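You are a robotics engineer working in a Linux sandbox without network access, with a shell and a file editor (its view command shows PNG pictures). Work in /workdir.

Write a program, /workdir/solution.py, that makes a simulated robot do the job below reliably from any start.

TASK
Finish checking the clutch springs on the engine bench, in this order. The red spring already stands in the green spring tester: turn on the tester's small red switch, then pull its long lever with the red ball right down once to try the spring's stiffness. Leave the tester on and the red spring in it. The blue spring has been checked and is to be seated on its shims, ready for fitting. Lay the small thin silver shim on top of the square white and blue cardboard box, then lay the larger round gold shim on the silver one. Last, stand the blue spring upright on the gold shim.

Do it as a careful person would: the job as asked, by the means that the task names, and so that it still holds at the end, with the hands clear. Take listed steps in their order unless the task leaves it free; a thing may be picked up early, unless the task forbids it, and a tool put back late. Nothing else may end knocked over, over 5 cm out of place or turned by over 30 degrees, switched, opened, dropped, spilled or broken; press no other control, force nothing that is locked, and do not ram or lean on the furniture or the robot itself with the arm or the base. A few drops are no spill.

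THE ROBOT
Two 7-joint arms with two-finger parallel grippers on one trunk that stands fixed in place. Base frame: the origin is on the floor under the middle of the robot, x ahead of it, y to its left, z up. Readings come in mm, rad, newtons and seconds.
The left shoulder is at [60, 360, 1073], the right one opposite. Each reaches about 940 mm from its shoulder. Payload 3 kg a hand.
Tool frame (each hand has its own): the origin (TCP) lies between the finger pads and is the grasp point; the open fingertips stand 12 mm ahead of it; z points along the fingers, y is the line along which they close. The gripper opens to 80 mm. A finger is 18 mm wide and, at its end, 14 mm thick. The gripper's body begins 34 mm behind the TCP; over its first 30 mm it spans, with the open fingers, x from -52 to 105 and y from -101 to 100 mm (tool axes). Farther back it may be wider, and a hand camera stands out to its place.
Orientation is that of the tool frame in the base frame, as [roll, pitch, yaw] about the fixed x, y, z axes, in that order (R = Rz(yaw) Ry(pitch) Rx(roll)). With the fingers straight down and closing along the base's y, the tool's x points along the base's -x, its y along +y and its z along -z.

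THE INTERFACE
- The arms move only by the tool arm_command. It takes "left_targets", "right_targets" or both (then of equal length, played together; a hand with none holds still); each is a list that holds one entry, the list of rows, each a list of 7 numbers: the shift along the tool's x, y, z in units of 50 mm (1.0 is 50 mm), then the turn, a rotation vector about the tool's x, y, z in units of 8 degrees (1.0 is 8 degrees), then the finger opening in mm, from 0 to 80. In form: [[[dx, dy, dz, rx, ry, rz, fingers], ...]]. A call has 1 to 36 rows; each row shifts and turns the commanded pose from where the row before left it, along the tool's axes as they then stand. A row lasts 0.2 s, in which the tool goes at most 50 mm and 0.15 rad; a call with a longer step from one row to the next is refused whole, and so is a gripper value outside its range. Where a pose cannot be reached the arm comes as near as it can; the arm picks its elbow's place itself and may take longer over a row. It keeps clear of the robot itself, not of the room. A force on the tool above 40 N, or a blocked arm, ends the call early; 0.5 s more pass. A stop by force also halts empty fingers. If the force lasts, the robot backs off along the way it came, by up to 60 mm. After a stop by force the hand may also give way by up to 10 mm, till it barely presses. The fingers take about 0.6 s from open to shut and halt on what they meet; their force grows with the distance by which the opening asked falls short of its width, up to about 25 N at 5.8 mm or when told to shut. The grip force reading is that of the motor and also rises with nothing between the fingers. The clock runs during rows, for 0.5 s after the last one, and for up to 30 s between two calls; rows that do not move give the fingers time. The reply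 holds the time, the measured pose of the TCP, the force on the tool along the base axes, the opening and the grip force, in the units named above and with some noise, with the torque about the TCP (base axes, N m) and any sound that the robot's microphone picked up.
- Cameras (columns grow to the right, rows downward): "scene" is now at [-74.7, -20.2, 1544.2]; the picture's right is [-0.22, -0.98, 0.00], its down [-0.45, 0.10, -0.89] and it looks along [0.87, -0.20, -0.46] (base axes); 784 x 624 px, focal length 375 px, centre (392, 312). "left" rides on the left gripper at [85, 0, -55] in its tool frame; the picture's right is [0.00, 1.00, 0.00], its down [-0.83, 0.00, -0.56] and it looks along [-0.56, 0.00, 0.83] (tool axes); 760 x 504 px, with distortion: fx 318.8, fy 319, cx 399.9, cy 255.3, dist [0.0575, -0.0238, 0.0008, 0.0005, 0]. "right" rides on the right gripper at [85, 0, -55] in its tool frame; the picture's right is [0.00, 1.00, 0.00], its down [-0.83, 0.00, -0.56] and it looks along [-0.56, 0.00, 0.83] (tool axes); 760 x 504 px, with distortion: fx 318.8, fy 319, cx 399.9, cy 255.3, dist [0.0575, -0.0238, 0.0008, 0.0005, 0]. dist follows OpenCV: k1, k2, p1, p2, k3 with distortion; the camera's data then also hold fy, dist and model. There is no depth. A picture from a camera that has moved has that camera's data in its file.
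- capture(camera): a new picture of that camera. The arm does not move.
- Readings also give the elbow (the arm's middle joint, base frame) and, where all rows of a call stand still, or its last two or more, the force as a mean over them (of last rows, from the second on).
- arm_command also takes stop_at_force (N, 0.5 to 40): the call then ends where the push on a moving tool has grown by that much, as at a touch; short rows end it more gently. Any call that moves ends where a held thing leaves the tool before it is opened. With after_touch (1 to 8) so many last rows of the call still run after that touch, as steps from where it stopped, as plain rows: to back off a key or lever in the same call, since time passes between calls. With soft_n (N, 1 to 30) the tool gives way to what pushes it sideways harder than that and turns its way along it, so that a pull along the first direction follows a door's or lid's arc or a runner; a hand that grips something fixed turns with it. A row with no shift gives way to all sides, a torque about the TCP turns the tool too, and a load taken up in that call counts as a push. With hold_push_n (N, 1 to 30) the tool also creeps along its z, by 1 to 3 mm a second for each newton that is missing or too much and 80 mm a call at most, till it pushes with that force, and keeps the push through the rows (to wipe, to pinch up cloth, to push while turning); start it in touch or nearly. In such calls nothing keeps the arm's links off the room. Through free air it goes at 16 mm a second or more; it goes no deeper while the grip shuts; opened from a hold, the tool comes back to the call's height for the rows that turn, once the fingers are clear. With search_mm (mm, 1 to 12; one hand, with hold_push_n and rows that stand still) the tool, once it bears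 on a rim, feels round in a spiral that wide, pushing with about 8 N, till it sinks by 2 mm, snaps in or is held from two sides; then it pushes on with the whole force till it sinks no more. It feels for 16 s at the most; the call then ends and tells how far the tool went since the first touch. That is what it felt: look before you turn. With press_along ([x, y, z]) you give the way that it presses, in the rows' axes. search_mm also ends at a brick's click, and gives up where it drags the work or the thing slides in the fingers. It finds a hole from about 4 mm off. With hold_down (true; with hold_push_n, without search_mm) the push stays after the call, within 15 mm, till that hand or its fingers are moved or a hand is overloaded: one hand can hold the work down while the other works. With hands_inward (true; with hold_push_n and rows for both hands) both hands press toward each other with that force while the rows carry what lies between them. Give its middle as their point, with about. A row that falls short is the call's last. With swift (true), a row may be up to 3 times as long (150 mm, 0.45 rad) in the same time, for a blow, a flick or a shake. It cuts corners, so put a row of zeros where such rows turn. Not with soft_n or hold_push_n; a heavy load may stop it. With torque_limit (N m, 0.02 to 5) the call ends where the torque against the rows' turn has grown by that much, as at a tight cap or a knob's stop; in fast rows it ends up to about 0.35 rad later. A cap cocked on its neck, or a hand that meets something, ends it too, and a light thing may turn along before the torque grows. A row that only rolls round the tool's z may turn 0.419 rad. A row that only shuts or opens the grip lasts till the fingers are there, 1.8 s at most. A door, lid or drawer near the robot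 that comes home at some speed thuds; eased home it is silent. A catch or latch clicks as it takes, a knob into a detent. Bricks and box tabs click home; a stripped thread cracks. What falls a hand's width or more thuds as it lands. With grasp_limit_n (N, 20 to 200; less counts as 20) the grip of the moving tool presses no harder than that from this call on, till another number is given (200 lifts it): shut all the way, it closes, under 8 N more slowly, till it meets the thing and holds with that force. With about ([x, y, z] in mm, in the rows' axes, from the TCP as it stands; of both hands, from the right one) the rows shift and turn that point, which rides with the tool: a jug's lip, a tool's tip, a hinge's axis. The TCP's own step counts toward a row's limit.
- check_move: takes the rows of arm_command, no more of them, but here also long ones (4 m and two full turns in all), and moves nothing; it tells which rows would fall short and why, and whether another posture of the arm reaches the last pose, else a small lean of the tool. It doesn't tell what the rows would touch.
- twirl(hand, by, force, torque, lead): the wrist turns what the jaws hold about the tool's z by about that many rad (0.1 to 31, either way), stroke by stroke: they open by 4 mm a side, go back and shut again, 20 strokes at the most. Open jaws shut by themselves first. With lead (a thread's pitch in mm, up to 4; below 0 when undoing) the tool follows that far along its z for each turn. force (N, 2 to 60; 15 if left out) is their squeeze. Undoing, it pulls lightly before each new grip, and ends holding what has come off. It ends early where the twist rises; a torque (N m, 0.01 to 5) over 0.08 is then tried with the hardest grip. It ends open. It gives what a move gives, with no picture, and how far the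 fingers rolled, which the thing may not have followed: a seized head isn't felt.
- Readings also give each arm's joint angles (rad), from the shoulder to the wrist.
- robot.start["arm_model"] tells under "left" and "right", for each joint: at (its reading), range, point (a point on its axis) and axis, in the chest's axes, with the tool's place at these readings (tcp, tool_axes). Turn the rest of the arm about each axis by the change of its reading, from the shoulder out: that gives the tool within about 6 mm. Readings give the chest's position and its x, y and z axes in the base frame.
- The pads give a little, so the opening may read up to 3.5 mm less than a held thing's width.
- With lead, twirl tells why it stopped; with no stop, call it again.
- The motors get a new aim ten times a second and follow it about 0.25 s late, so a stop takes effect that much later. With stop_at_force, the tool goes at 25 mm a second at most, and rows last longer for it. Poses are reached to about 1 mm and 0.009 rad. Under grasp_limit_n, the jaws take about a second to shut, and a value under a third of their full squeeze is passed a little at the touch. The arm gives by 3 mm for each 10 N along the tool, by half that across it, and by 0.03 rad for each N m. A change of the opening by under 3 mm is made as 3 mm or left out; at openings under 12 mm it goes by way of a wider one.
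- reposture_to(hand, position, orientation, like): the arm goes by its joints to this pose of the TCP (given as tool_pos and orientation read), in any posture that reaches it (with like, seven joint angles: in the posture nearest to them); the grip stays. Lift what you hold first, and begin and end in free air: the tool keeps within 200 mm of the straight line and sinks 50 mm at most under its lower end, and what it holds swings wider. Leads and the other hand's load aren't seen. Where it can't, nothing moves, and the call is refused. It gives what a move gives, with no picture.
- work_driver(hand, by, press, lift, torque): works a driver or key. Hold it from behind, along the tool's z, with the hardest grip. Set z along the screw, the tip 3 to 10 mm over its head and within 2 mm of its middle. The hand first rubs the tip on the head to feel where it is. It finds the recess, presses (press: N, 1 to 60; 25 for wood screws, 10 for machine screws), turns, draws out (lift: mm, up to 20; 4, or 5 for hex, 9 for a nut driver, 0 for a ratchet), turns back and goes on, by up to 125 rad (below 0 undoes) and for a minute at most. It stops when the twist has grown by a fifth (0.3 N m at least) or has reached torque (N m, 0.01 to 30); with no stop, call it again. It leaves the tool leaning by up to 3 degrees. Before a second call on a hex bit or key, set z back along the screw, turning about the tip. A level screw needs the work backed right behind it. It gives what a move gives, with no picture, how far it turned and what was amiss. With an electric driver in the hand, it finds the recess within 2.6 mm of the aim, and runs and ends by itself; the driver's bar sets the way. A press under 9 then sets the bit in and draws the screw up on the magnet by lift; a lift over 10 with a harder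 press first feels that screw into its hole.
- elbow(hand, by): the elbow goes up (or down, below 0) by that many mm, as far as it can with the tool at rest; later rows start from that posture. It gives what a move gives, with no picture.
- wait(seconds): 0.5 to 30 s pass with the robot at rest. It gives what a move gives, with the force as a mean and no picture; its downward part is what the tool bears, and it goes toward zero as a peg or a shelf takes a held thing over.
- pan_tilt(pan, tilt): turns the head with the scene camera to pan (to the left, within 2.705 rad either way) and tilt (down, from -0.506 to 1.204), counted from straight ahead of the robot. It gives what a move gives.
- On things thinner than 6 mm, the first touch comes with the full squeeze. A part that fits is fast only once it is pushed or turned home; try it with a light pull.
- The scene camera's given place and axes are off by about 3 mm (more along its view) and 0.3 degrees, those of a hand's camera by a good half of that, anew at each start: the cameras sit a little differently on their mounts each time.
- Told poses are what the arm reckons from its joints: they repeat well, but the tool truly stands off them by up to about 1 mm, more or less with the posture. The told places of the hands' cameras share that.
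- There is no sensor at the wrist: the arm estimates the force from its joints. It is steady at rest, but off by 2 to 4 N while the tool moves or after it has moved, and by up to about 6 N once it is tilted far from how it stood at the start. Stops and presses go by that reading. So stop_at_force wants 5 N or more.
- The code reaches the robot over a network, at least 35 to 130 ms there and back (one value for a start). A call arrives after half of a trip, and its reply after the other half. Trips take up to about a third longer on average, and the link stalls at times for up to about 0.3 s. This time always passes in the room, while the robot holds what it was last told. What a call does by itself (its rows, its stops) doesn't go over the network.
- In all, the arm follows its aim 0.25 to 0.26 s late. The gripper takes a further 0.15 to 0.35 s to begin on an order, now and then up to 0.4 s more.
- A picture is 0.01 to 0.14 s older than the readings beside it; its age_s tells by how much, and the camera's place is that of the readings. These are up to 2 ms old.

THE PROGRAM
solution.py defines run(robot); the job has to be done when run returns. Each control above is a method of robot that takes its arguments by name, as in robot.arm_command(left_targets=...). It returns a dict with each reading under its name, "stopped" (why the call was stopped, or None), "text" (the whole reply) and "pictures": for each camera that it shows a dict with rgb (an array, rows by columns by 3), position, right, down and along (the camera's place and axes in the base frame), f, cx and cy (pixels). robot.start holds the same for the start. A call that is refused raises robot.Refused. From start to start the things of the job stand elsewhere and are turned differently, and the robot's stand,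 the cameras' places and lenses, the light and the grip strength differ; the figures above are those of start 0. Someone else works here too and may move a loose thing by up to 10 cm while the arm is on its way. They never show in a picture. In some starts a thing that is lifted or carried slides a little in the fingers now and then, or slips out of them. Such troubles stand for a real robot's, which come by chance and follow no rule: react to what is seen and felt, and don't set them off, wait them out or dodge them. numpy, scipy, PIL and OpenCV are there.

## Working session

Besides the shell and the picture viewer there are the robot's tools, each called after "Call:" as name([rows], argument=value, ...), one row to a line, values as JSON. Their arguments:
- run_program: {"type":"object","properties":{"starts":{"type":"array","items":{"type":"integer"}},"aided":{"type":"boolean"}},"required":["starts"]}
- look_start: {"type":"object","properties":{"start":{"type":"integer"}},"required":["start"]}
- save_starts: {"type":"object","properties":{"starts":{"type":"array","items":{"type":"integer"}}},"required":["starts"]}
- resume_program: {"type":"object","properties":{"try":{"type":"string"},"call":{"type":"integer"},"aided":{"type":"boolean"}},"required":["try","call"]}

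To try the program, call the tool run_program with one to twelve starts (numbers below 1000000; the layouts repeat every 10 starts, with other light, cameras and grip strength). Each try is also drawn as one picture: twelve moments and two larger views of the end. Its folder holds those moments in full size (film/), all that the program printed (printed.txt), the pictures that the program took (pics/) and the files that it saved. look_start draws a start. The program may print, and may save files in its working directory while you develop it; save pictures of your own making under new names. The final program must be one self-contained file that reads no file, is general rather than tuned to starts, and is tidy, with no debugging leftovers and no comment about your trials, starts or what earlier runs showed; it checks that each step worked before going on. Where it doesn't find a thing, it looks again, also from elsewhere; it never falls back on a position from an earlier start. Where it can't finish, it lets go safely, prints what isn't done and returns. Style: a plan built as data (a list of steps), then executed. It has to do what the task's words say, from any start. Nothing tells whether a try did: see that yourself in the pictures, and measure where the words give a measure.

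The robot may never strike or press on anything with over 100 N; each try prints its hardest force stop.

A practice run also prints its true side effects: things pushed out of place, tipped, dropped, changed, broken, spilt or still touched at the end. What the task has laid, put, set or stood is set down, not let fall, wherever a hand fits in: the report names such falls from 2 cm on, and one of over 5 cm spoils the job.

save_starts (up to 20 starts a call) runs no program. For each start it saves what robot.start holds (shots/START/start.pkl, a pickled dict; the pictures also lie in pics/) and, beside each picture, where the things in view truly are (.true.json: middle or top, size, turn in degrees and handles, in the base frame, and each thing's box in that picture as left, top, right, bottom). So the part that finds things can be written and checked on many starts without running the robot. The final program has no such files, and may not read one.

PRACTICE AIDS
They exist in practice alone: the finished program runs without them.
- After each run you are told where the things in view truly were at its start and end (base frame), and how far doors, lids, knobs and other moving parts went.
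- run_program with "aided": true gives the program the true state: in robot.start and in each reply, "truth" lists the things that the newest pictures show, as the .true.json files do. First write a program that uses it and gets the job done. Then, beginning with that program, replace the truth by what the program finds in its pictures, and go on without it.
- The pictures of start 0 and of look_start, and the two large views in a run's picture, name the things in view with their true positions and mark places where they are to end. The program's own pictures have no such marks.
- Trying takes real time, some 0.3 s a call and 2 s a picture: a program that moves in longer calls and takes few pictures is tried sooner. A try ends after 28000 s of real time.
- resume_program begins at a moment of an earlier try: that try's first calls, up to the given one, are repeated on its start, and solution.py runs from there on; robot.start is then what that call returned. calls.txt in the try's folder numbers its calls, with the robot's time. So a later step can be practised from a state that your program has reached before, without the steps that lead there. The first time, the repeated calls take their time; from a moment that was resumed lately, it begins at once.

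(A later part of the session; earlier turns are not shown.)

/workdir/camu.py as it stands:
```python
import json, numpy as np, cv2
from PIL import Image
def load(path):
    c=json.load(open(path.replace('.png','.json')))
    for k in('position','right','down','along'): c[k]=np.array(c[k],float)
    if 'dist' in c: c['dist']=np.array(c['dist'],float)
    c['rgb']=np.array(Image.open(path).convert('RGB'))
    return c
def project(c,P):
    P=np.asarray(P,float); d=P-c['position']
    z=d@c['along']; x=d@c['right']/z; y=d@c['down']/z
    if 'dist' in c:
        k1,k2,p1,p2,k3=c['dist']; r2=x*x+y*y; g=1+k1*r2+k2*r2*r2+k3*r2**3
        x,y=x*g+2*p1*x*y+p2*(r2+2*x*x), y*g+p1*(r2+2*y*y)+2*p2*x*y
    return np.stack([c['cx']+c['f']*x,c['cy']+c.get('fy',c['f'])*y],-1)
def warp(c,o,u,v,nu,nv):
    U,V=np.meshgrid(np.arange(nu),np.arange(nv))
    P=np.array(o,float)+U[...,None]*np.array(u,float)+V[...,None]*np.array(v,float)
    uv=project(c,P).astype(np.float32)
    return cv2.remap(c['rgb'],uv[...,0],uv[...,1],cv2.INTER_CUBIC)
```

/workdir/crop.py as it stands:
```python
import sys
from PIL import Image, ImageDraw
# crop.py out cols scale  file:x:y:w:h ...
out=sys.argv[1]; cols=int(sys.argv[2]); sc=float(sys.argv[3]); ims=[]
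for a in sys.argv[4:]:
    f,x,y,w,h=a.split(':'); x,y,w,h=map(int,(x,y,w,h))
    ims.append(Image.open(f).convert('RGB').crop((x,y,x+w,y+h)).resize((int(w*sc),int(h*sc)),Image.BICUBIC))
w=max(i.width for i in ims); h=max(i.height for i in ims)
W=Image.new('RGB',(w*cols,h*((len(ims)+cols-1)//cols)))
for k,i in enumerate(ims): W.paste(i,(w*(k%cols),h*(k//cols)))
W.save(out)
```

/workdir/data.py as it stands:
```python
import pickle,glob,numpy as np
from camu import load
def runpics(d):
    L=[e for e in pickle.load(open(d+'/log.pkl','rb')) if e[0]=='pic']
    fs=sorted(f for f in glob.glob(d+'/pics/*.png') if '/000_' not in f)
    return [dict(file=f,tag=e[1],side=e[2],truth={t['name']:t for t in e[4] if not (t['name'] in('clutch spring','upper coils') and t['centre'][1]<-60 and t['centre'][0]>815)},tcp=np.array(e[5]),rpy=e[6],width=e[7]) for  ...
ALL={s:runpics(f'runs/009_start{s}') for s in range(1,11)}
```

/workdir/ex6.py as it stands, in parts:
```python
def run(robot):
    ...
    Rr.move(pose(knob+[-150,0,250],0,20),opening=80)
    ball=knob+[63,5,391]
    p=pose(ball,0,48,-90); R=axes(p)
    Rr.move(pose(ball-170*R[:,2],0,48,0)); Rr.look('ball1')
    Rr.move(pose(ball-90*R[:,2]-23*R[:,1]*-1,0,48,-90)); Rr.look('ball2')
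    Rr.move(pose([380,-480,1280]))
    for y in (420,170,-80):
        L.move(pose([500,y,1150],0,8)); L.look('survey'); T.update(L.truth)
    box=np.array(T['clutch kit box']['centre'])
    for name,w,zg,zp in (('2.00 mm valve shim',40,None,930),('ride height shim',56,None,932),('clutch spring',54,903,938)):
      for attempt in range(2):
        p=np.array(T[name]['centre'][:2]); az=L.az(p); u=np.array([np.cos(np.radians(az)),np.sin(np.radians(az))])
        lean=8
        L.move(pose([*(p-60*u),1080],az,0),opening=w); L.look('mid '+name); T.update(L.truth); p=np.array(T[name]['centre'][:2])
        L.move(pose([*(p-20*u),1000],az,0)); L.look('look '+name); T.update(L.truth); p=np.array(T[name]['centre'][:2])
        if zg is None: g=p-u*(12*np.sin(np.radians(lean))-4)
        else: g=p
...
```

View /workdir/v/a.png

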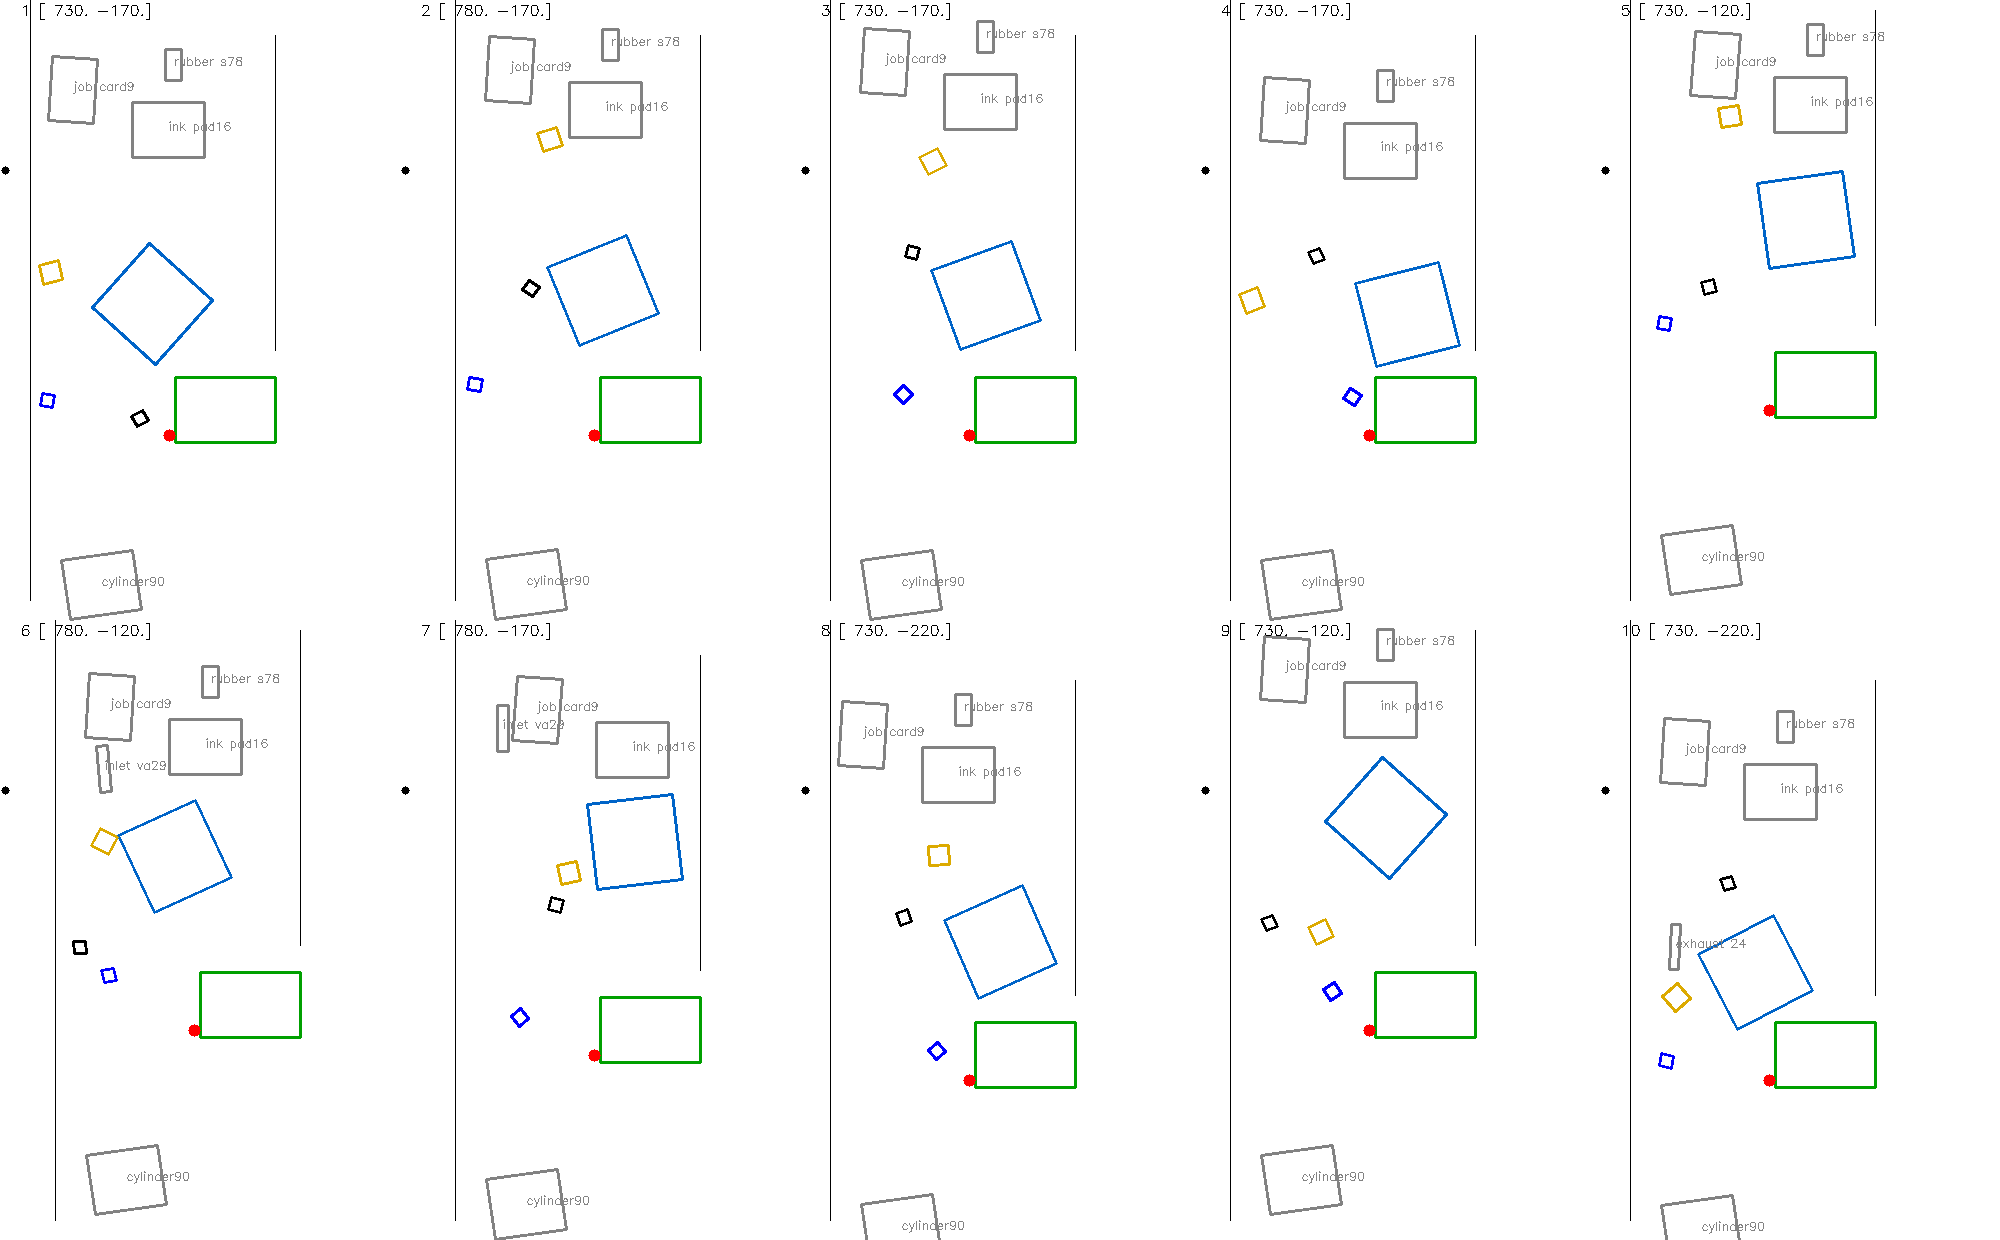

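```bash
cd /workdir; python3 - <<'E'
import pickle,numpy as np
for s in (2,7,9):
    L=pickle.load(open(f'runs/009_start{s}/log.pkl','rb'))
    for i,e in enumerate(L):
        if e[0]=='move' and any('left the tool' in x for x in e[6]):
            print('start',s)
            for f in L[max(0,i-6):i+3]:
                if f[0]=='move': print('  ',round(f[2],1),np.round(f[3]),f[4],f[5],[x[:50] for x in f[6]])
                else:
                    n=f[1].split(' ',1)[-1]; print('   pic',f[1],[(t['centre'],t.get('tilt')) for t in f[4] if t['name']==n])
E
grep -n "" runs/009_start2/calls.txt | sed -n 25,45p | cut -c1-150
```

```text
start 2
   34.4 [644. 123. 898.] 40.0 [1.0, 0.3, 1.0] []
   36.5 [644. 122. 894.] 40.0 [0.1, 0.0, 1.2] ['stopped in row 8 (left hand): the force on the too']
   37.7 [644. 122. 894.] 22.9 [0.1, -0.1, 1.2] []
   38.9 [644. 122. 914.] 22.9 [1.9, -1.1, -0.4] []
   40.2 [645. 122. 969.] 22.9 [0.7, 0.7, 0.7] []
   pic lifted 2.00 mm valve shim [([640.0, 124.0, 956.0], 0)]
   41.9 [752. 121. 985.] 0.0 [0.7, -0.2, 1.8] ['stopped in row 5 (left hand): the held thing left ']
   pic over 2.00 mm valve shim [([713.0, 123.0, 931.0], 0)]
   43.7 [ 657.  144. 1081.] 40.0 [1.3, -0.4, 0.8] []
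start 2
   47.7 [715. 122. 943.] 40.0 [-0.5, -0.3, 1.5] ['stopped in row 3 (left hand): the force on the too']
   49.1 [715. 122. 943.] 40.0 [-1.0, -0.1, 3.2] ['stopped in row 4 (left hand): the force on the too']
   50.4 [715. 122. 944.] 22.9 [-0.5, -0.4, 1.2] []
   51.6 [716. 122. 963.] 22.9 [0.4, 1.3, 1.0] []
   53.0 [ 715.  122. 1018.] 22.9 [0.3, 0.1, 1.7] []
   pic lifted 2.00 mm valve shim [([714.0, 122.0, 1006.0], 1)]
   54.5 [ 778.  121. 1039.] 0.0 [-0.1, 0.6, -0.3] ['stopped in row 4 (left hand): the held thing left ']
   pic over 2.00 mm valve shim [([776.0, 112.0, 931.0], 0)]
   57.4 [ 620.  416. 1080.] 55.9 [0.0, -0.6, 0.9] []
start 7
   pic look clutch spring [([620.0, -95.0, 892.0], 0), ([880.0, -120.0, 942.0], 0)]
   82.8 [620. -95. 955.] 52.9 [2.0, 1.6, 0.7] []
   pic hover clutch spring [([620.0, -95.0, 892.0], 0), ([880.0, -120.0, 942.0], 0)]
   84.6 [620. -95. 903.] 52.9 [0.4, 1.9, -1.5] []
   85.8 [620. -95. 903.] 24.6 [0.4, 1.8, -1.3] []
   87.0 [620. -95. 923.] 24.6 [1.2, -0.3, -2.0] []
   88.5 [621. -95. 979.] 0.0 [1.6, 0.7, -0.3] ['stopped in row 4 (left hand): the held thing left ']
   pic lifted clutch spring [([644.0, -131.0, 892.0], 90), ([880.0, -120.0, 942.0], 0)]
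   90.0 [ 598.  -92. 1080.] 53.7 [1.5, 2.3, -0.9] []
start 9
   39.1 [521.  92. 893.] 23.1 [0.1, 0.5, 1.4] []
   40.4 [521.  93. 913.] 23.1 [0.9, -0.5, 0.1] []
   41.8 [521.  93. 968.] 23.1 [0.0, 0.7, -0.6] []
   pic lifted 2.00 mm valve shim [([521.0, 93.0, 956.0], 0)]
   45.4 [741. 306. 988.] 23.1 [-1.1, -0.1, 0.1] []
   pic over 2.00 mm valve shim [([741.0, 305.0, 975.0], 1)]
   46.7 [750. 304. 955.] 0.0 [0.0, 0.8, 0.7] ['stopped in row 4 (left hand): the held thing left ']
   50.5 [750. 304. 945.] 0.0 [-0.7, 1.0, 1.0] ['stopped in row 16 (left hand): the force on the to']
   51.9 [750. 304. 945.] 40.0 [-0.4, 0.8, -0.5] []
25:25 32.5 s capture
26:26 34.4 s arm_command
27:27 36.5 s arm_command
28:28 37.7 s arm_command
29:29 38.9 s arm_command
30:30 40.2 s arm_command
31:31 40.3 s capture
32:32 41.9 s arm_command
33:33 42.0 s capture
34:34 43.7 s arm_command
35:35 43.8 s capture
36:36 45.2 s arm_command
37:37 45.3 s capture
38:38 46.5 s arm_command
39:39 46.6 s capture
40:40 47.7 s arm_command
41:41 49.1 s arm_command
42:42 50.4 s arm_command
43:43 51.6 s arm_command
44:44 53.0 s arm_command
45:45 53.0 s capture
```

```bash
cd /workdir; ls runs/009_start7 runs/009_start7/film; python3 crop.py v/a.png 2 3 start0/pics/000_scene.png:380:0:260:230 start0/pics/000_scene.png:70:80:260:230
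```

```text
runs/009_start7:
calls.txt
film
film.png
log.pkl
pics
printed.txt
solution.py

runs/009_start7/film:
00_0s.png
01_12s.png
02_21s.png
03_32s.png
04_43s.png
05_56s.png
06_61s.png
07_74s.png
08_86s.png
09_97s.png
10_103s.png
11_112s.png
```

View /workdir/v/a.png

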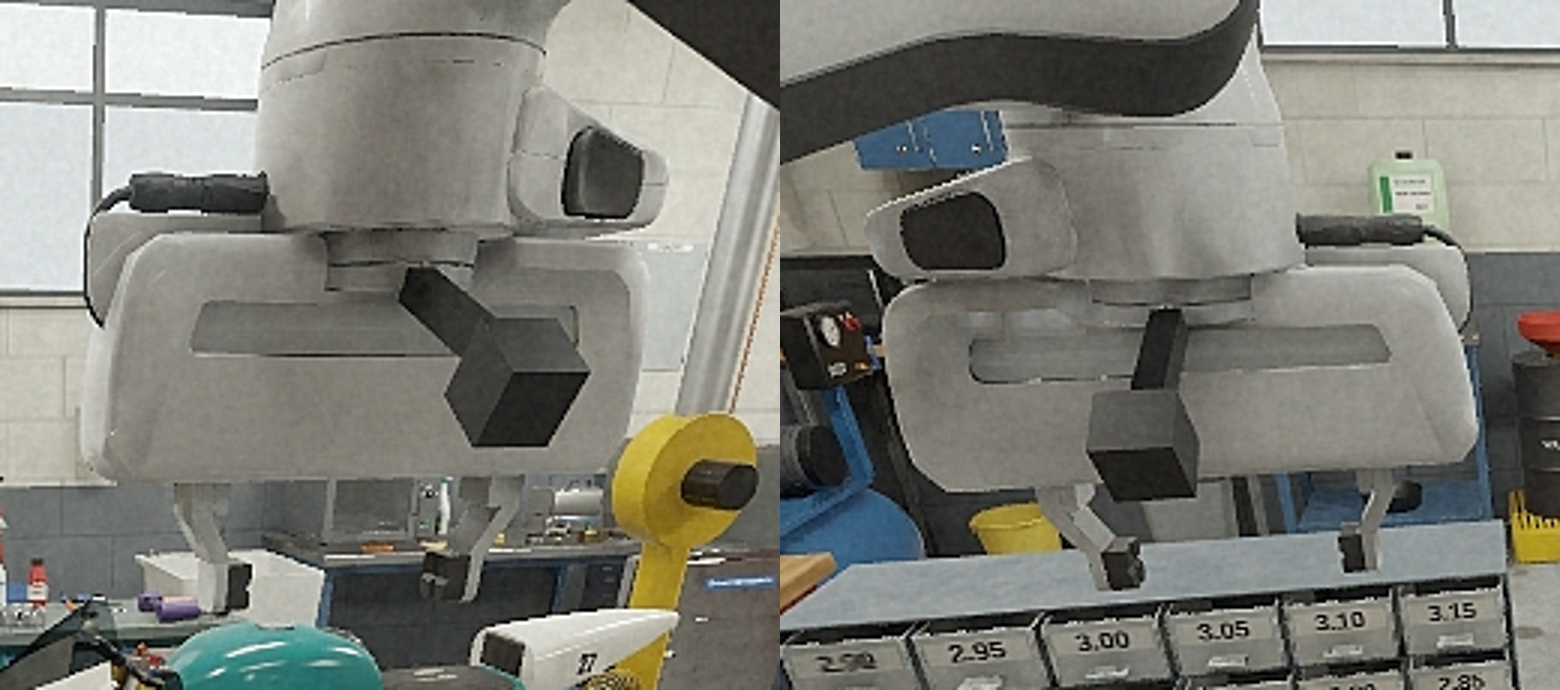

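```bash
cd /workdir; python3 - <<'E'
from data import *
from camu import *
rows=[]
for s in range(1,11):
    row=[]
    for p in ALL[s]:
        n='2.00 mm valve shim'
        if p['tag'] in('surveyR','survey') or (n in p['tag'] and p['tag'].split()[0] in('mid','look','hover','placed','after')) or p['tag']=='over ride height shim':
            if n not in p['truth']: continue
            c=load(p['file']); q=np.array(p['truth'][n]['centre'])+[0,0,1]
            w=warp(c,q+[25,25,0],[0,-1/3,0],[-1/3,0,0],150,150).copy()
            cv2.putText(w,f"{s} {p['tag'][:7]}",(2,10),0,0.35,(255,0,255)); row.append(w)
    row=row[:11]; row+=[np.zeros((150,150,3),np.uint8)]*(11-len(row)); rows.append(np.hstack(row))
Image.fromarray(np.vstack(rows)).save('v/a.png')
for s in (5,6):
    for p in ALL[s]:
        if 'clutch spring' in p['truth']: print(s,p['tag'],p['tcp'].round(),p['truth']['clutch spring']['centre'])
E
```

```text
5 surveyR [ 500. -230. 1170.] [509.0, 53.0, 892.0]
5 knob1 [ 660. -120. 1012.] [509.0, 53.0, 892.0]
5 knob2 [ 708. -120.  957.] [509.0, 53.0, 892.0]
5 ball1 [ 666. -116. 1407.] [509.0, 53.0, 892.0]
5 ball2 [ 711. -116. 1336.] [509.0, 53.0, 892.0]
5 survey [ 500.  419. 1150.] [509.0, 53.0, 892.0]
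5 survey [ 500.  170. 1150.] [509.0, 53.0, 892.0]
5 survey [ 500.  -80. 1150.] [509.0, 53.0, 892.0]
5 mid 2.00 mm valve shim [ 543.  150. 1080.] [509.0, 53.0, 892.0]
5 look 2.00 mm valve shim [ 580.  134. 1000.] [509.0, 53.0, 892.0]
5 hover 2.00 mm valve shim [600. 125. 954.] [509.0, 53.0, 892.0]
5 lifted 2.00 mm valve shim [600. 126. 967.] [509.0, 53.0, 892.0]
5 over 2.00 mm valve shim [787. 261. 987.] [509.0, 53.0, 892.0]
5 placed 2.00 mm valve shim [ 797.  259. 1015.] [509.0, 53.0, 892.0]
5 after 2.00 mm valve shim [ 718.  270. 1080.] [509.0, 53.0, 892.0]
5 mid ride height shim [ 580.  456. 1080.] [509.0, 53.0, 892.0]
5 look ride height shim [620. 463. 999.] [509.0, 53.0, 892.0]
5 hover ride height shim [642. 467. 956.] [509.0, 53.0, 892.0]
5 lifted ride height shim [641. 468. 976.] [509.0, 53.0, 892.0]
5 mid ride height shim [ 581.  446. 1080.] [509.0, 53.0, 892.0]
5 look ride height shim [ 620.  452. 1000.] [509.0, 53.0, 892.0]
5 hover ride height shim [642. 456. 955.] [509.0, 53.0, 892.0]
5 lifted ride height shim [642. 456. 976.] [509.0, 53.0, 892.0]
5 mid clutch spring [ 458.   87. 1081.] [509.0, 53.0, 892.0]
5 look clutch spring [ 492.   65. 1000.] [509.0, 53.0, 892.0]
5 hover clutch spring [508.  53. 956.] [603.0, 67.0, 892.0]
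5 mid clutch spring [ 550.   96. 1080.] [603.0, 67.0, 892.0]
5 look clutch spring [586.  77. 999.] [603.0, 67.0, 892.0]
5 hover clutch spring [603.  67. 956.] [603.0, 67.0, 892.0]
5 lifted clutch spring [603.  67. 978.] [603.0, 67.0, 968.0]
5 over clutch spring [782. 261. 998.] [782.0, 261.0, 988.0]
5 placed clutch spring [ 792.  260. 1015.] [792.0, 261.0, 944.0]
5 after clutch spring [ 713.  270. 1080.] [792.0, 261.0, 944.0]
6 surveyR [ 500. -230. 1170.] [598.0, -11.0, 892.0]
6 knob1 [ 710. -120. 1012.] [598.0, -11.0, 892.0]
6 knob2 [ 758. -119.  957.] [598.0, -11.0, 892.0]
6 ball1 [ 717. -116. 1407.] [598.0, -11.0, 892.0]
6 ball2 [ 762. -116. 1335.] [598.0, -11.0, 892.0]
6 survey [ 500.  420. 1150.] [598.0, -11.0, 892.0]
6 survey [ 500.  170. 1150.] [598.0, -11.0, 892.0]
6 survey [ 500.  -81. 1150.] [598.0, -11.0, 892.0]
6 mid 2.00 mm valve shim [ 490.   79. 1080.] [598.0, -11.0, 892.0]
6 look 2.00 mm valve shim [ 523.   56. 1000.] [598.0, -11.0, 892.0]
6 hover 2.00 mm valve shim [542.  44. 956.] [598.0, -11.0, 892.0]
6 lifted 2.00 mm valve shim [542.  44. 969.] [598.0, -11.0, 892.0]
6 over 2.00 mm valve shim [722. 229. 989.] [598.0, -11.0, 892.0]
6 placed 2.00 mm valve shim [ 732.  227. 1015.] [598.0, -11.0, 892.0]
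6 after 2.00 mm valve shim [ 654.  242. 1080.] [598.0, -11.0, 892.0]
6 mid ride height shim [ 530.  269. 1080.] [598.0, -11.0, 892.0]
6 look ride height shim [570. 261. 999.] [598.0, -11.0, 892.0]
6 hover ride height shim [591. 256. 956.] [598.0, -11.0, 892.0]
6 lifted ride height shim [591. 257. 968.] [598.0, -11.0, 892.0]
6 over ride height shim [722. 229. 988.] [598.0, -11.0, 892.0]
6 placed ride height shim [ 732.  226. 1014.] [598.0, -11.0, 892.0]
6 after ride height shim [ 654.  243. 1081.] [598.0, -11.0, 892.0]
6 mid clutch spring [ 549.   22. 1080.] [598.0, -11.0, 892.0]
6 look clutch spring [ 582.    0. 1000.] [598.0, -11.0, 892.0]
6 hover clutch spring [597. -11. 955.] [675.0, 23.0, 892.0]
6 mid clutch spring [ 622.   52. 1080.] [675.0, 23.0, 892.0]
6 look clutch spring [658.  33. 999.] [675.0, 23.0, 892.0]
6 hover clutch spring [675.  23. 956.] [675.0, 23.0, 892.0]
6 lifted clutch spring [675.  23. 978.] [675.0, 23.0, 968.0]
6 over clutch spring [721. 230. 998.] [720.0, 229.0, 988.0]
6 placed clutch spring [ 730.  227. 1015.] [730.0, 226.0, 950.0]
6 after clutch spring [ 651.  243. 1080.] [730.0, 226.0, 950.0]
```

View /workdir/v/a.png

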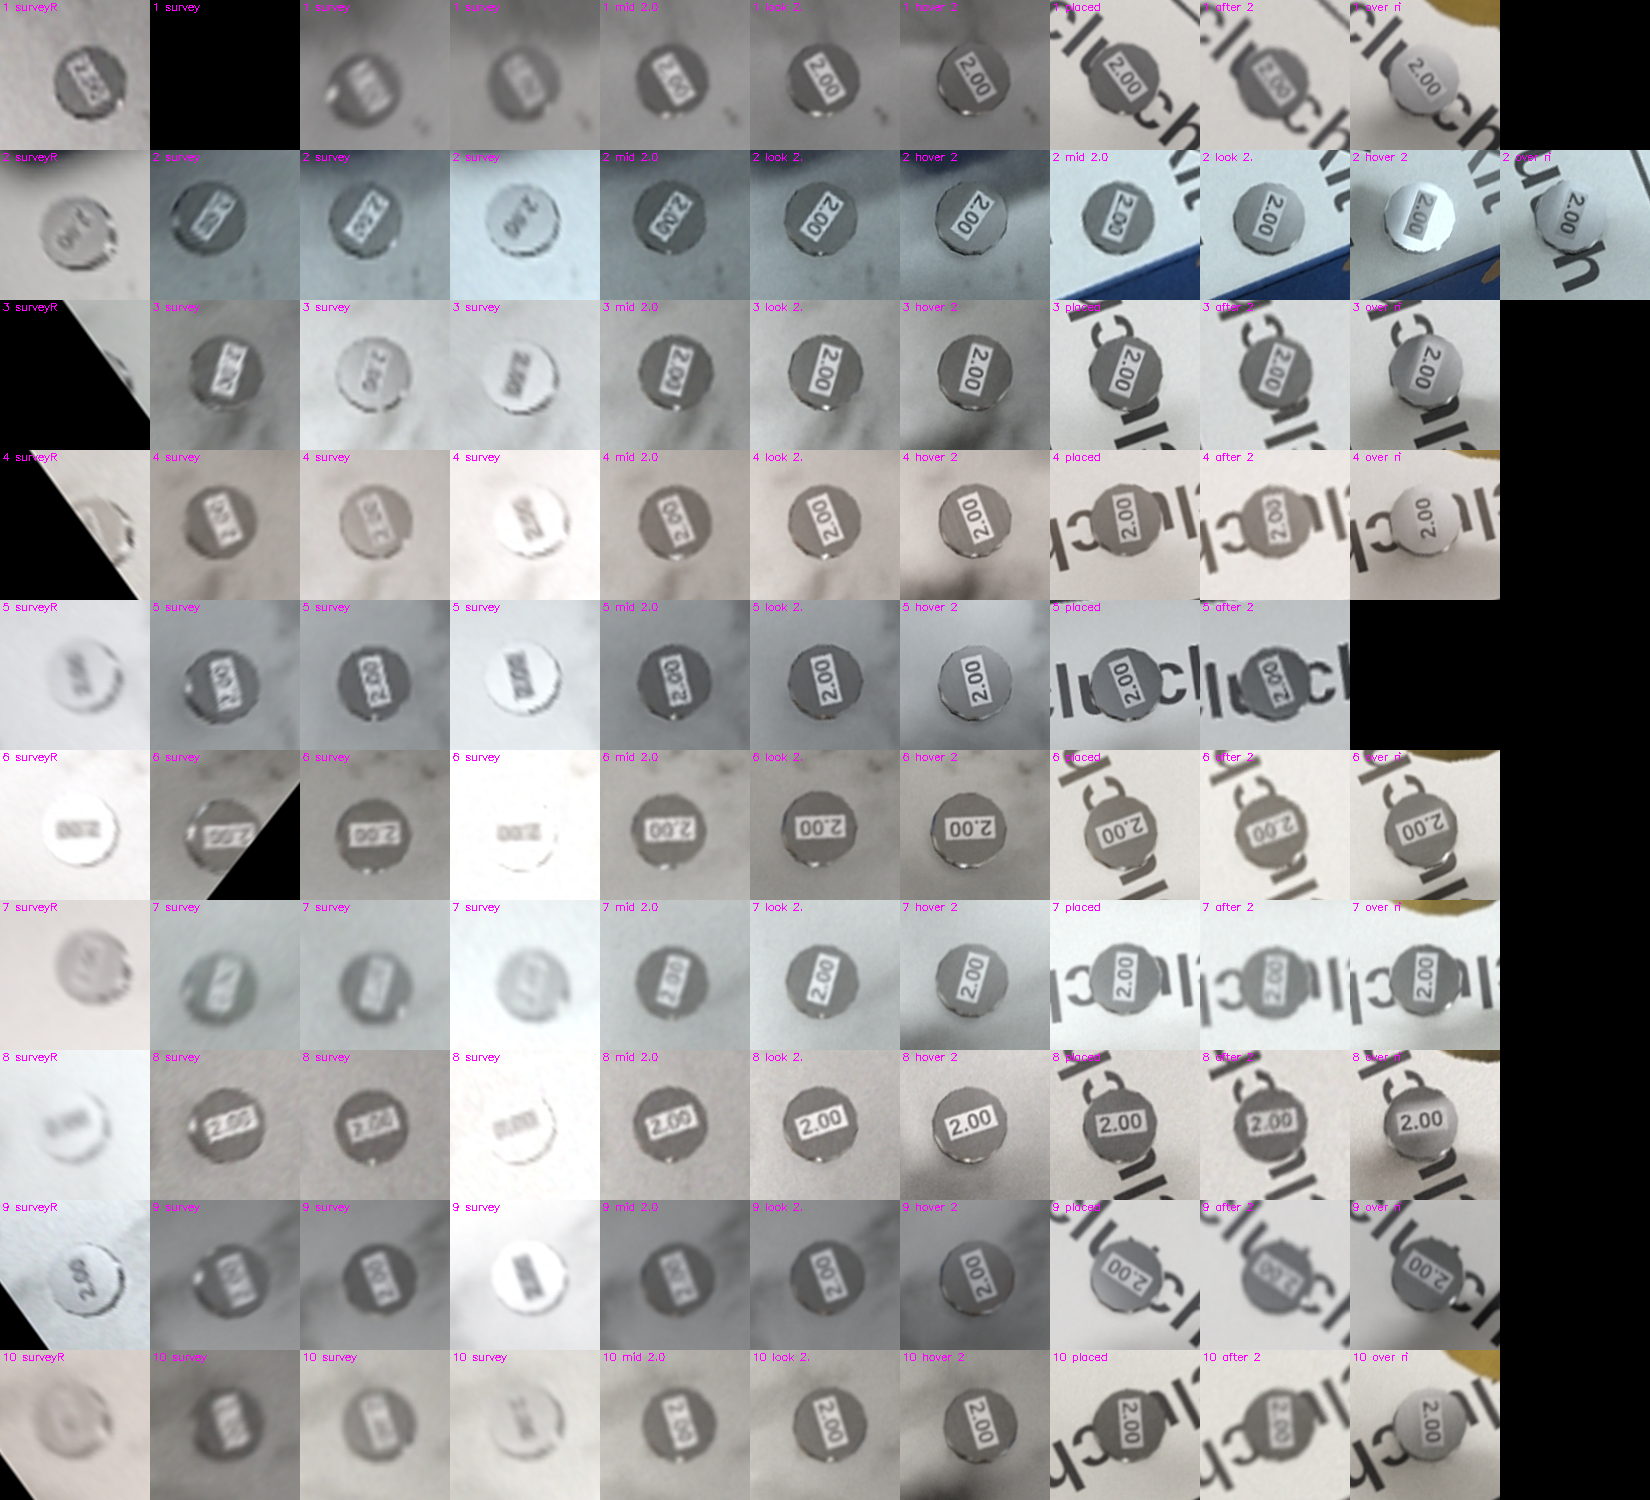

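```bash
cd /workdir; python3 - <<'E'
from data import *
from camu import *
rows=[]
n='clutch kit box'
for s in (1,2,3,5,6,7,9,10):
    row=[]
    for p in ALL[s]:
        if p['tag'] in('survey','over 2.00 mm valve shim','placed 2.00 mm valve shim','after 2.00 mm valve shim','after clutch spring'):
            if n not in p['truth']: continue
            t=p['truth'][n]; c=load(p['file']); q=np.array(t['centre'])+[0,0,25]; a=np.radians(t['yaw'])
            u=np.array([np.cos(a),np.sin(a),0]); v=np.array([np.sin(a),-np.cos(a),0])
            w=warp(c,q-130*u-130*v,u*1.3,v*1.3,200,200).copy()
            cv2.putText(w,f"{s} {p['tag'][:7]}",(2,10),0,0.35,(255,0,255)); row.append(w)
    row=row[:7]; row+=[np.zeros((200,200,3),np.uint8)]*(7-len(row)); rows.append(np.hstack(row))
Image.fromarray(np.vstack(rows)).save('v/a.png')
E
```

```text
(no output)
```

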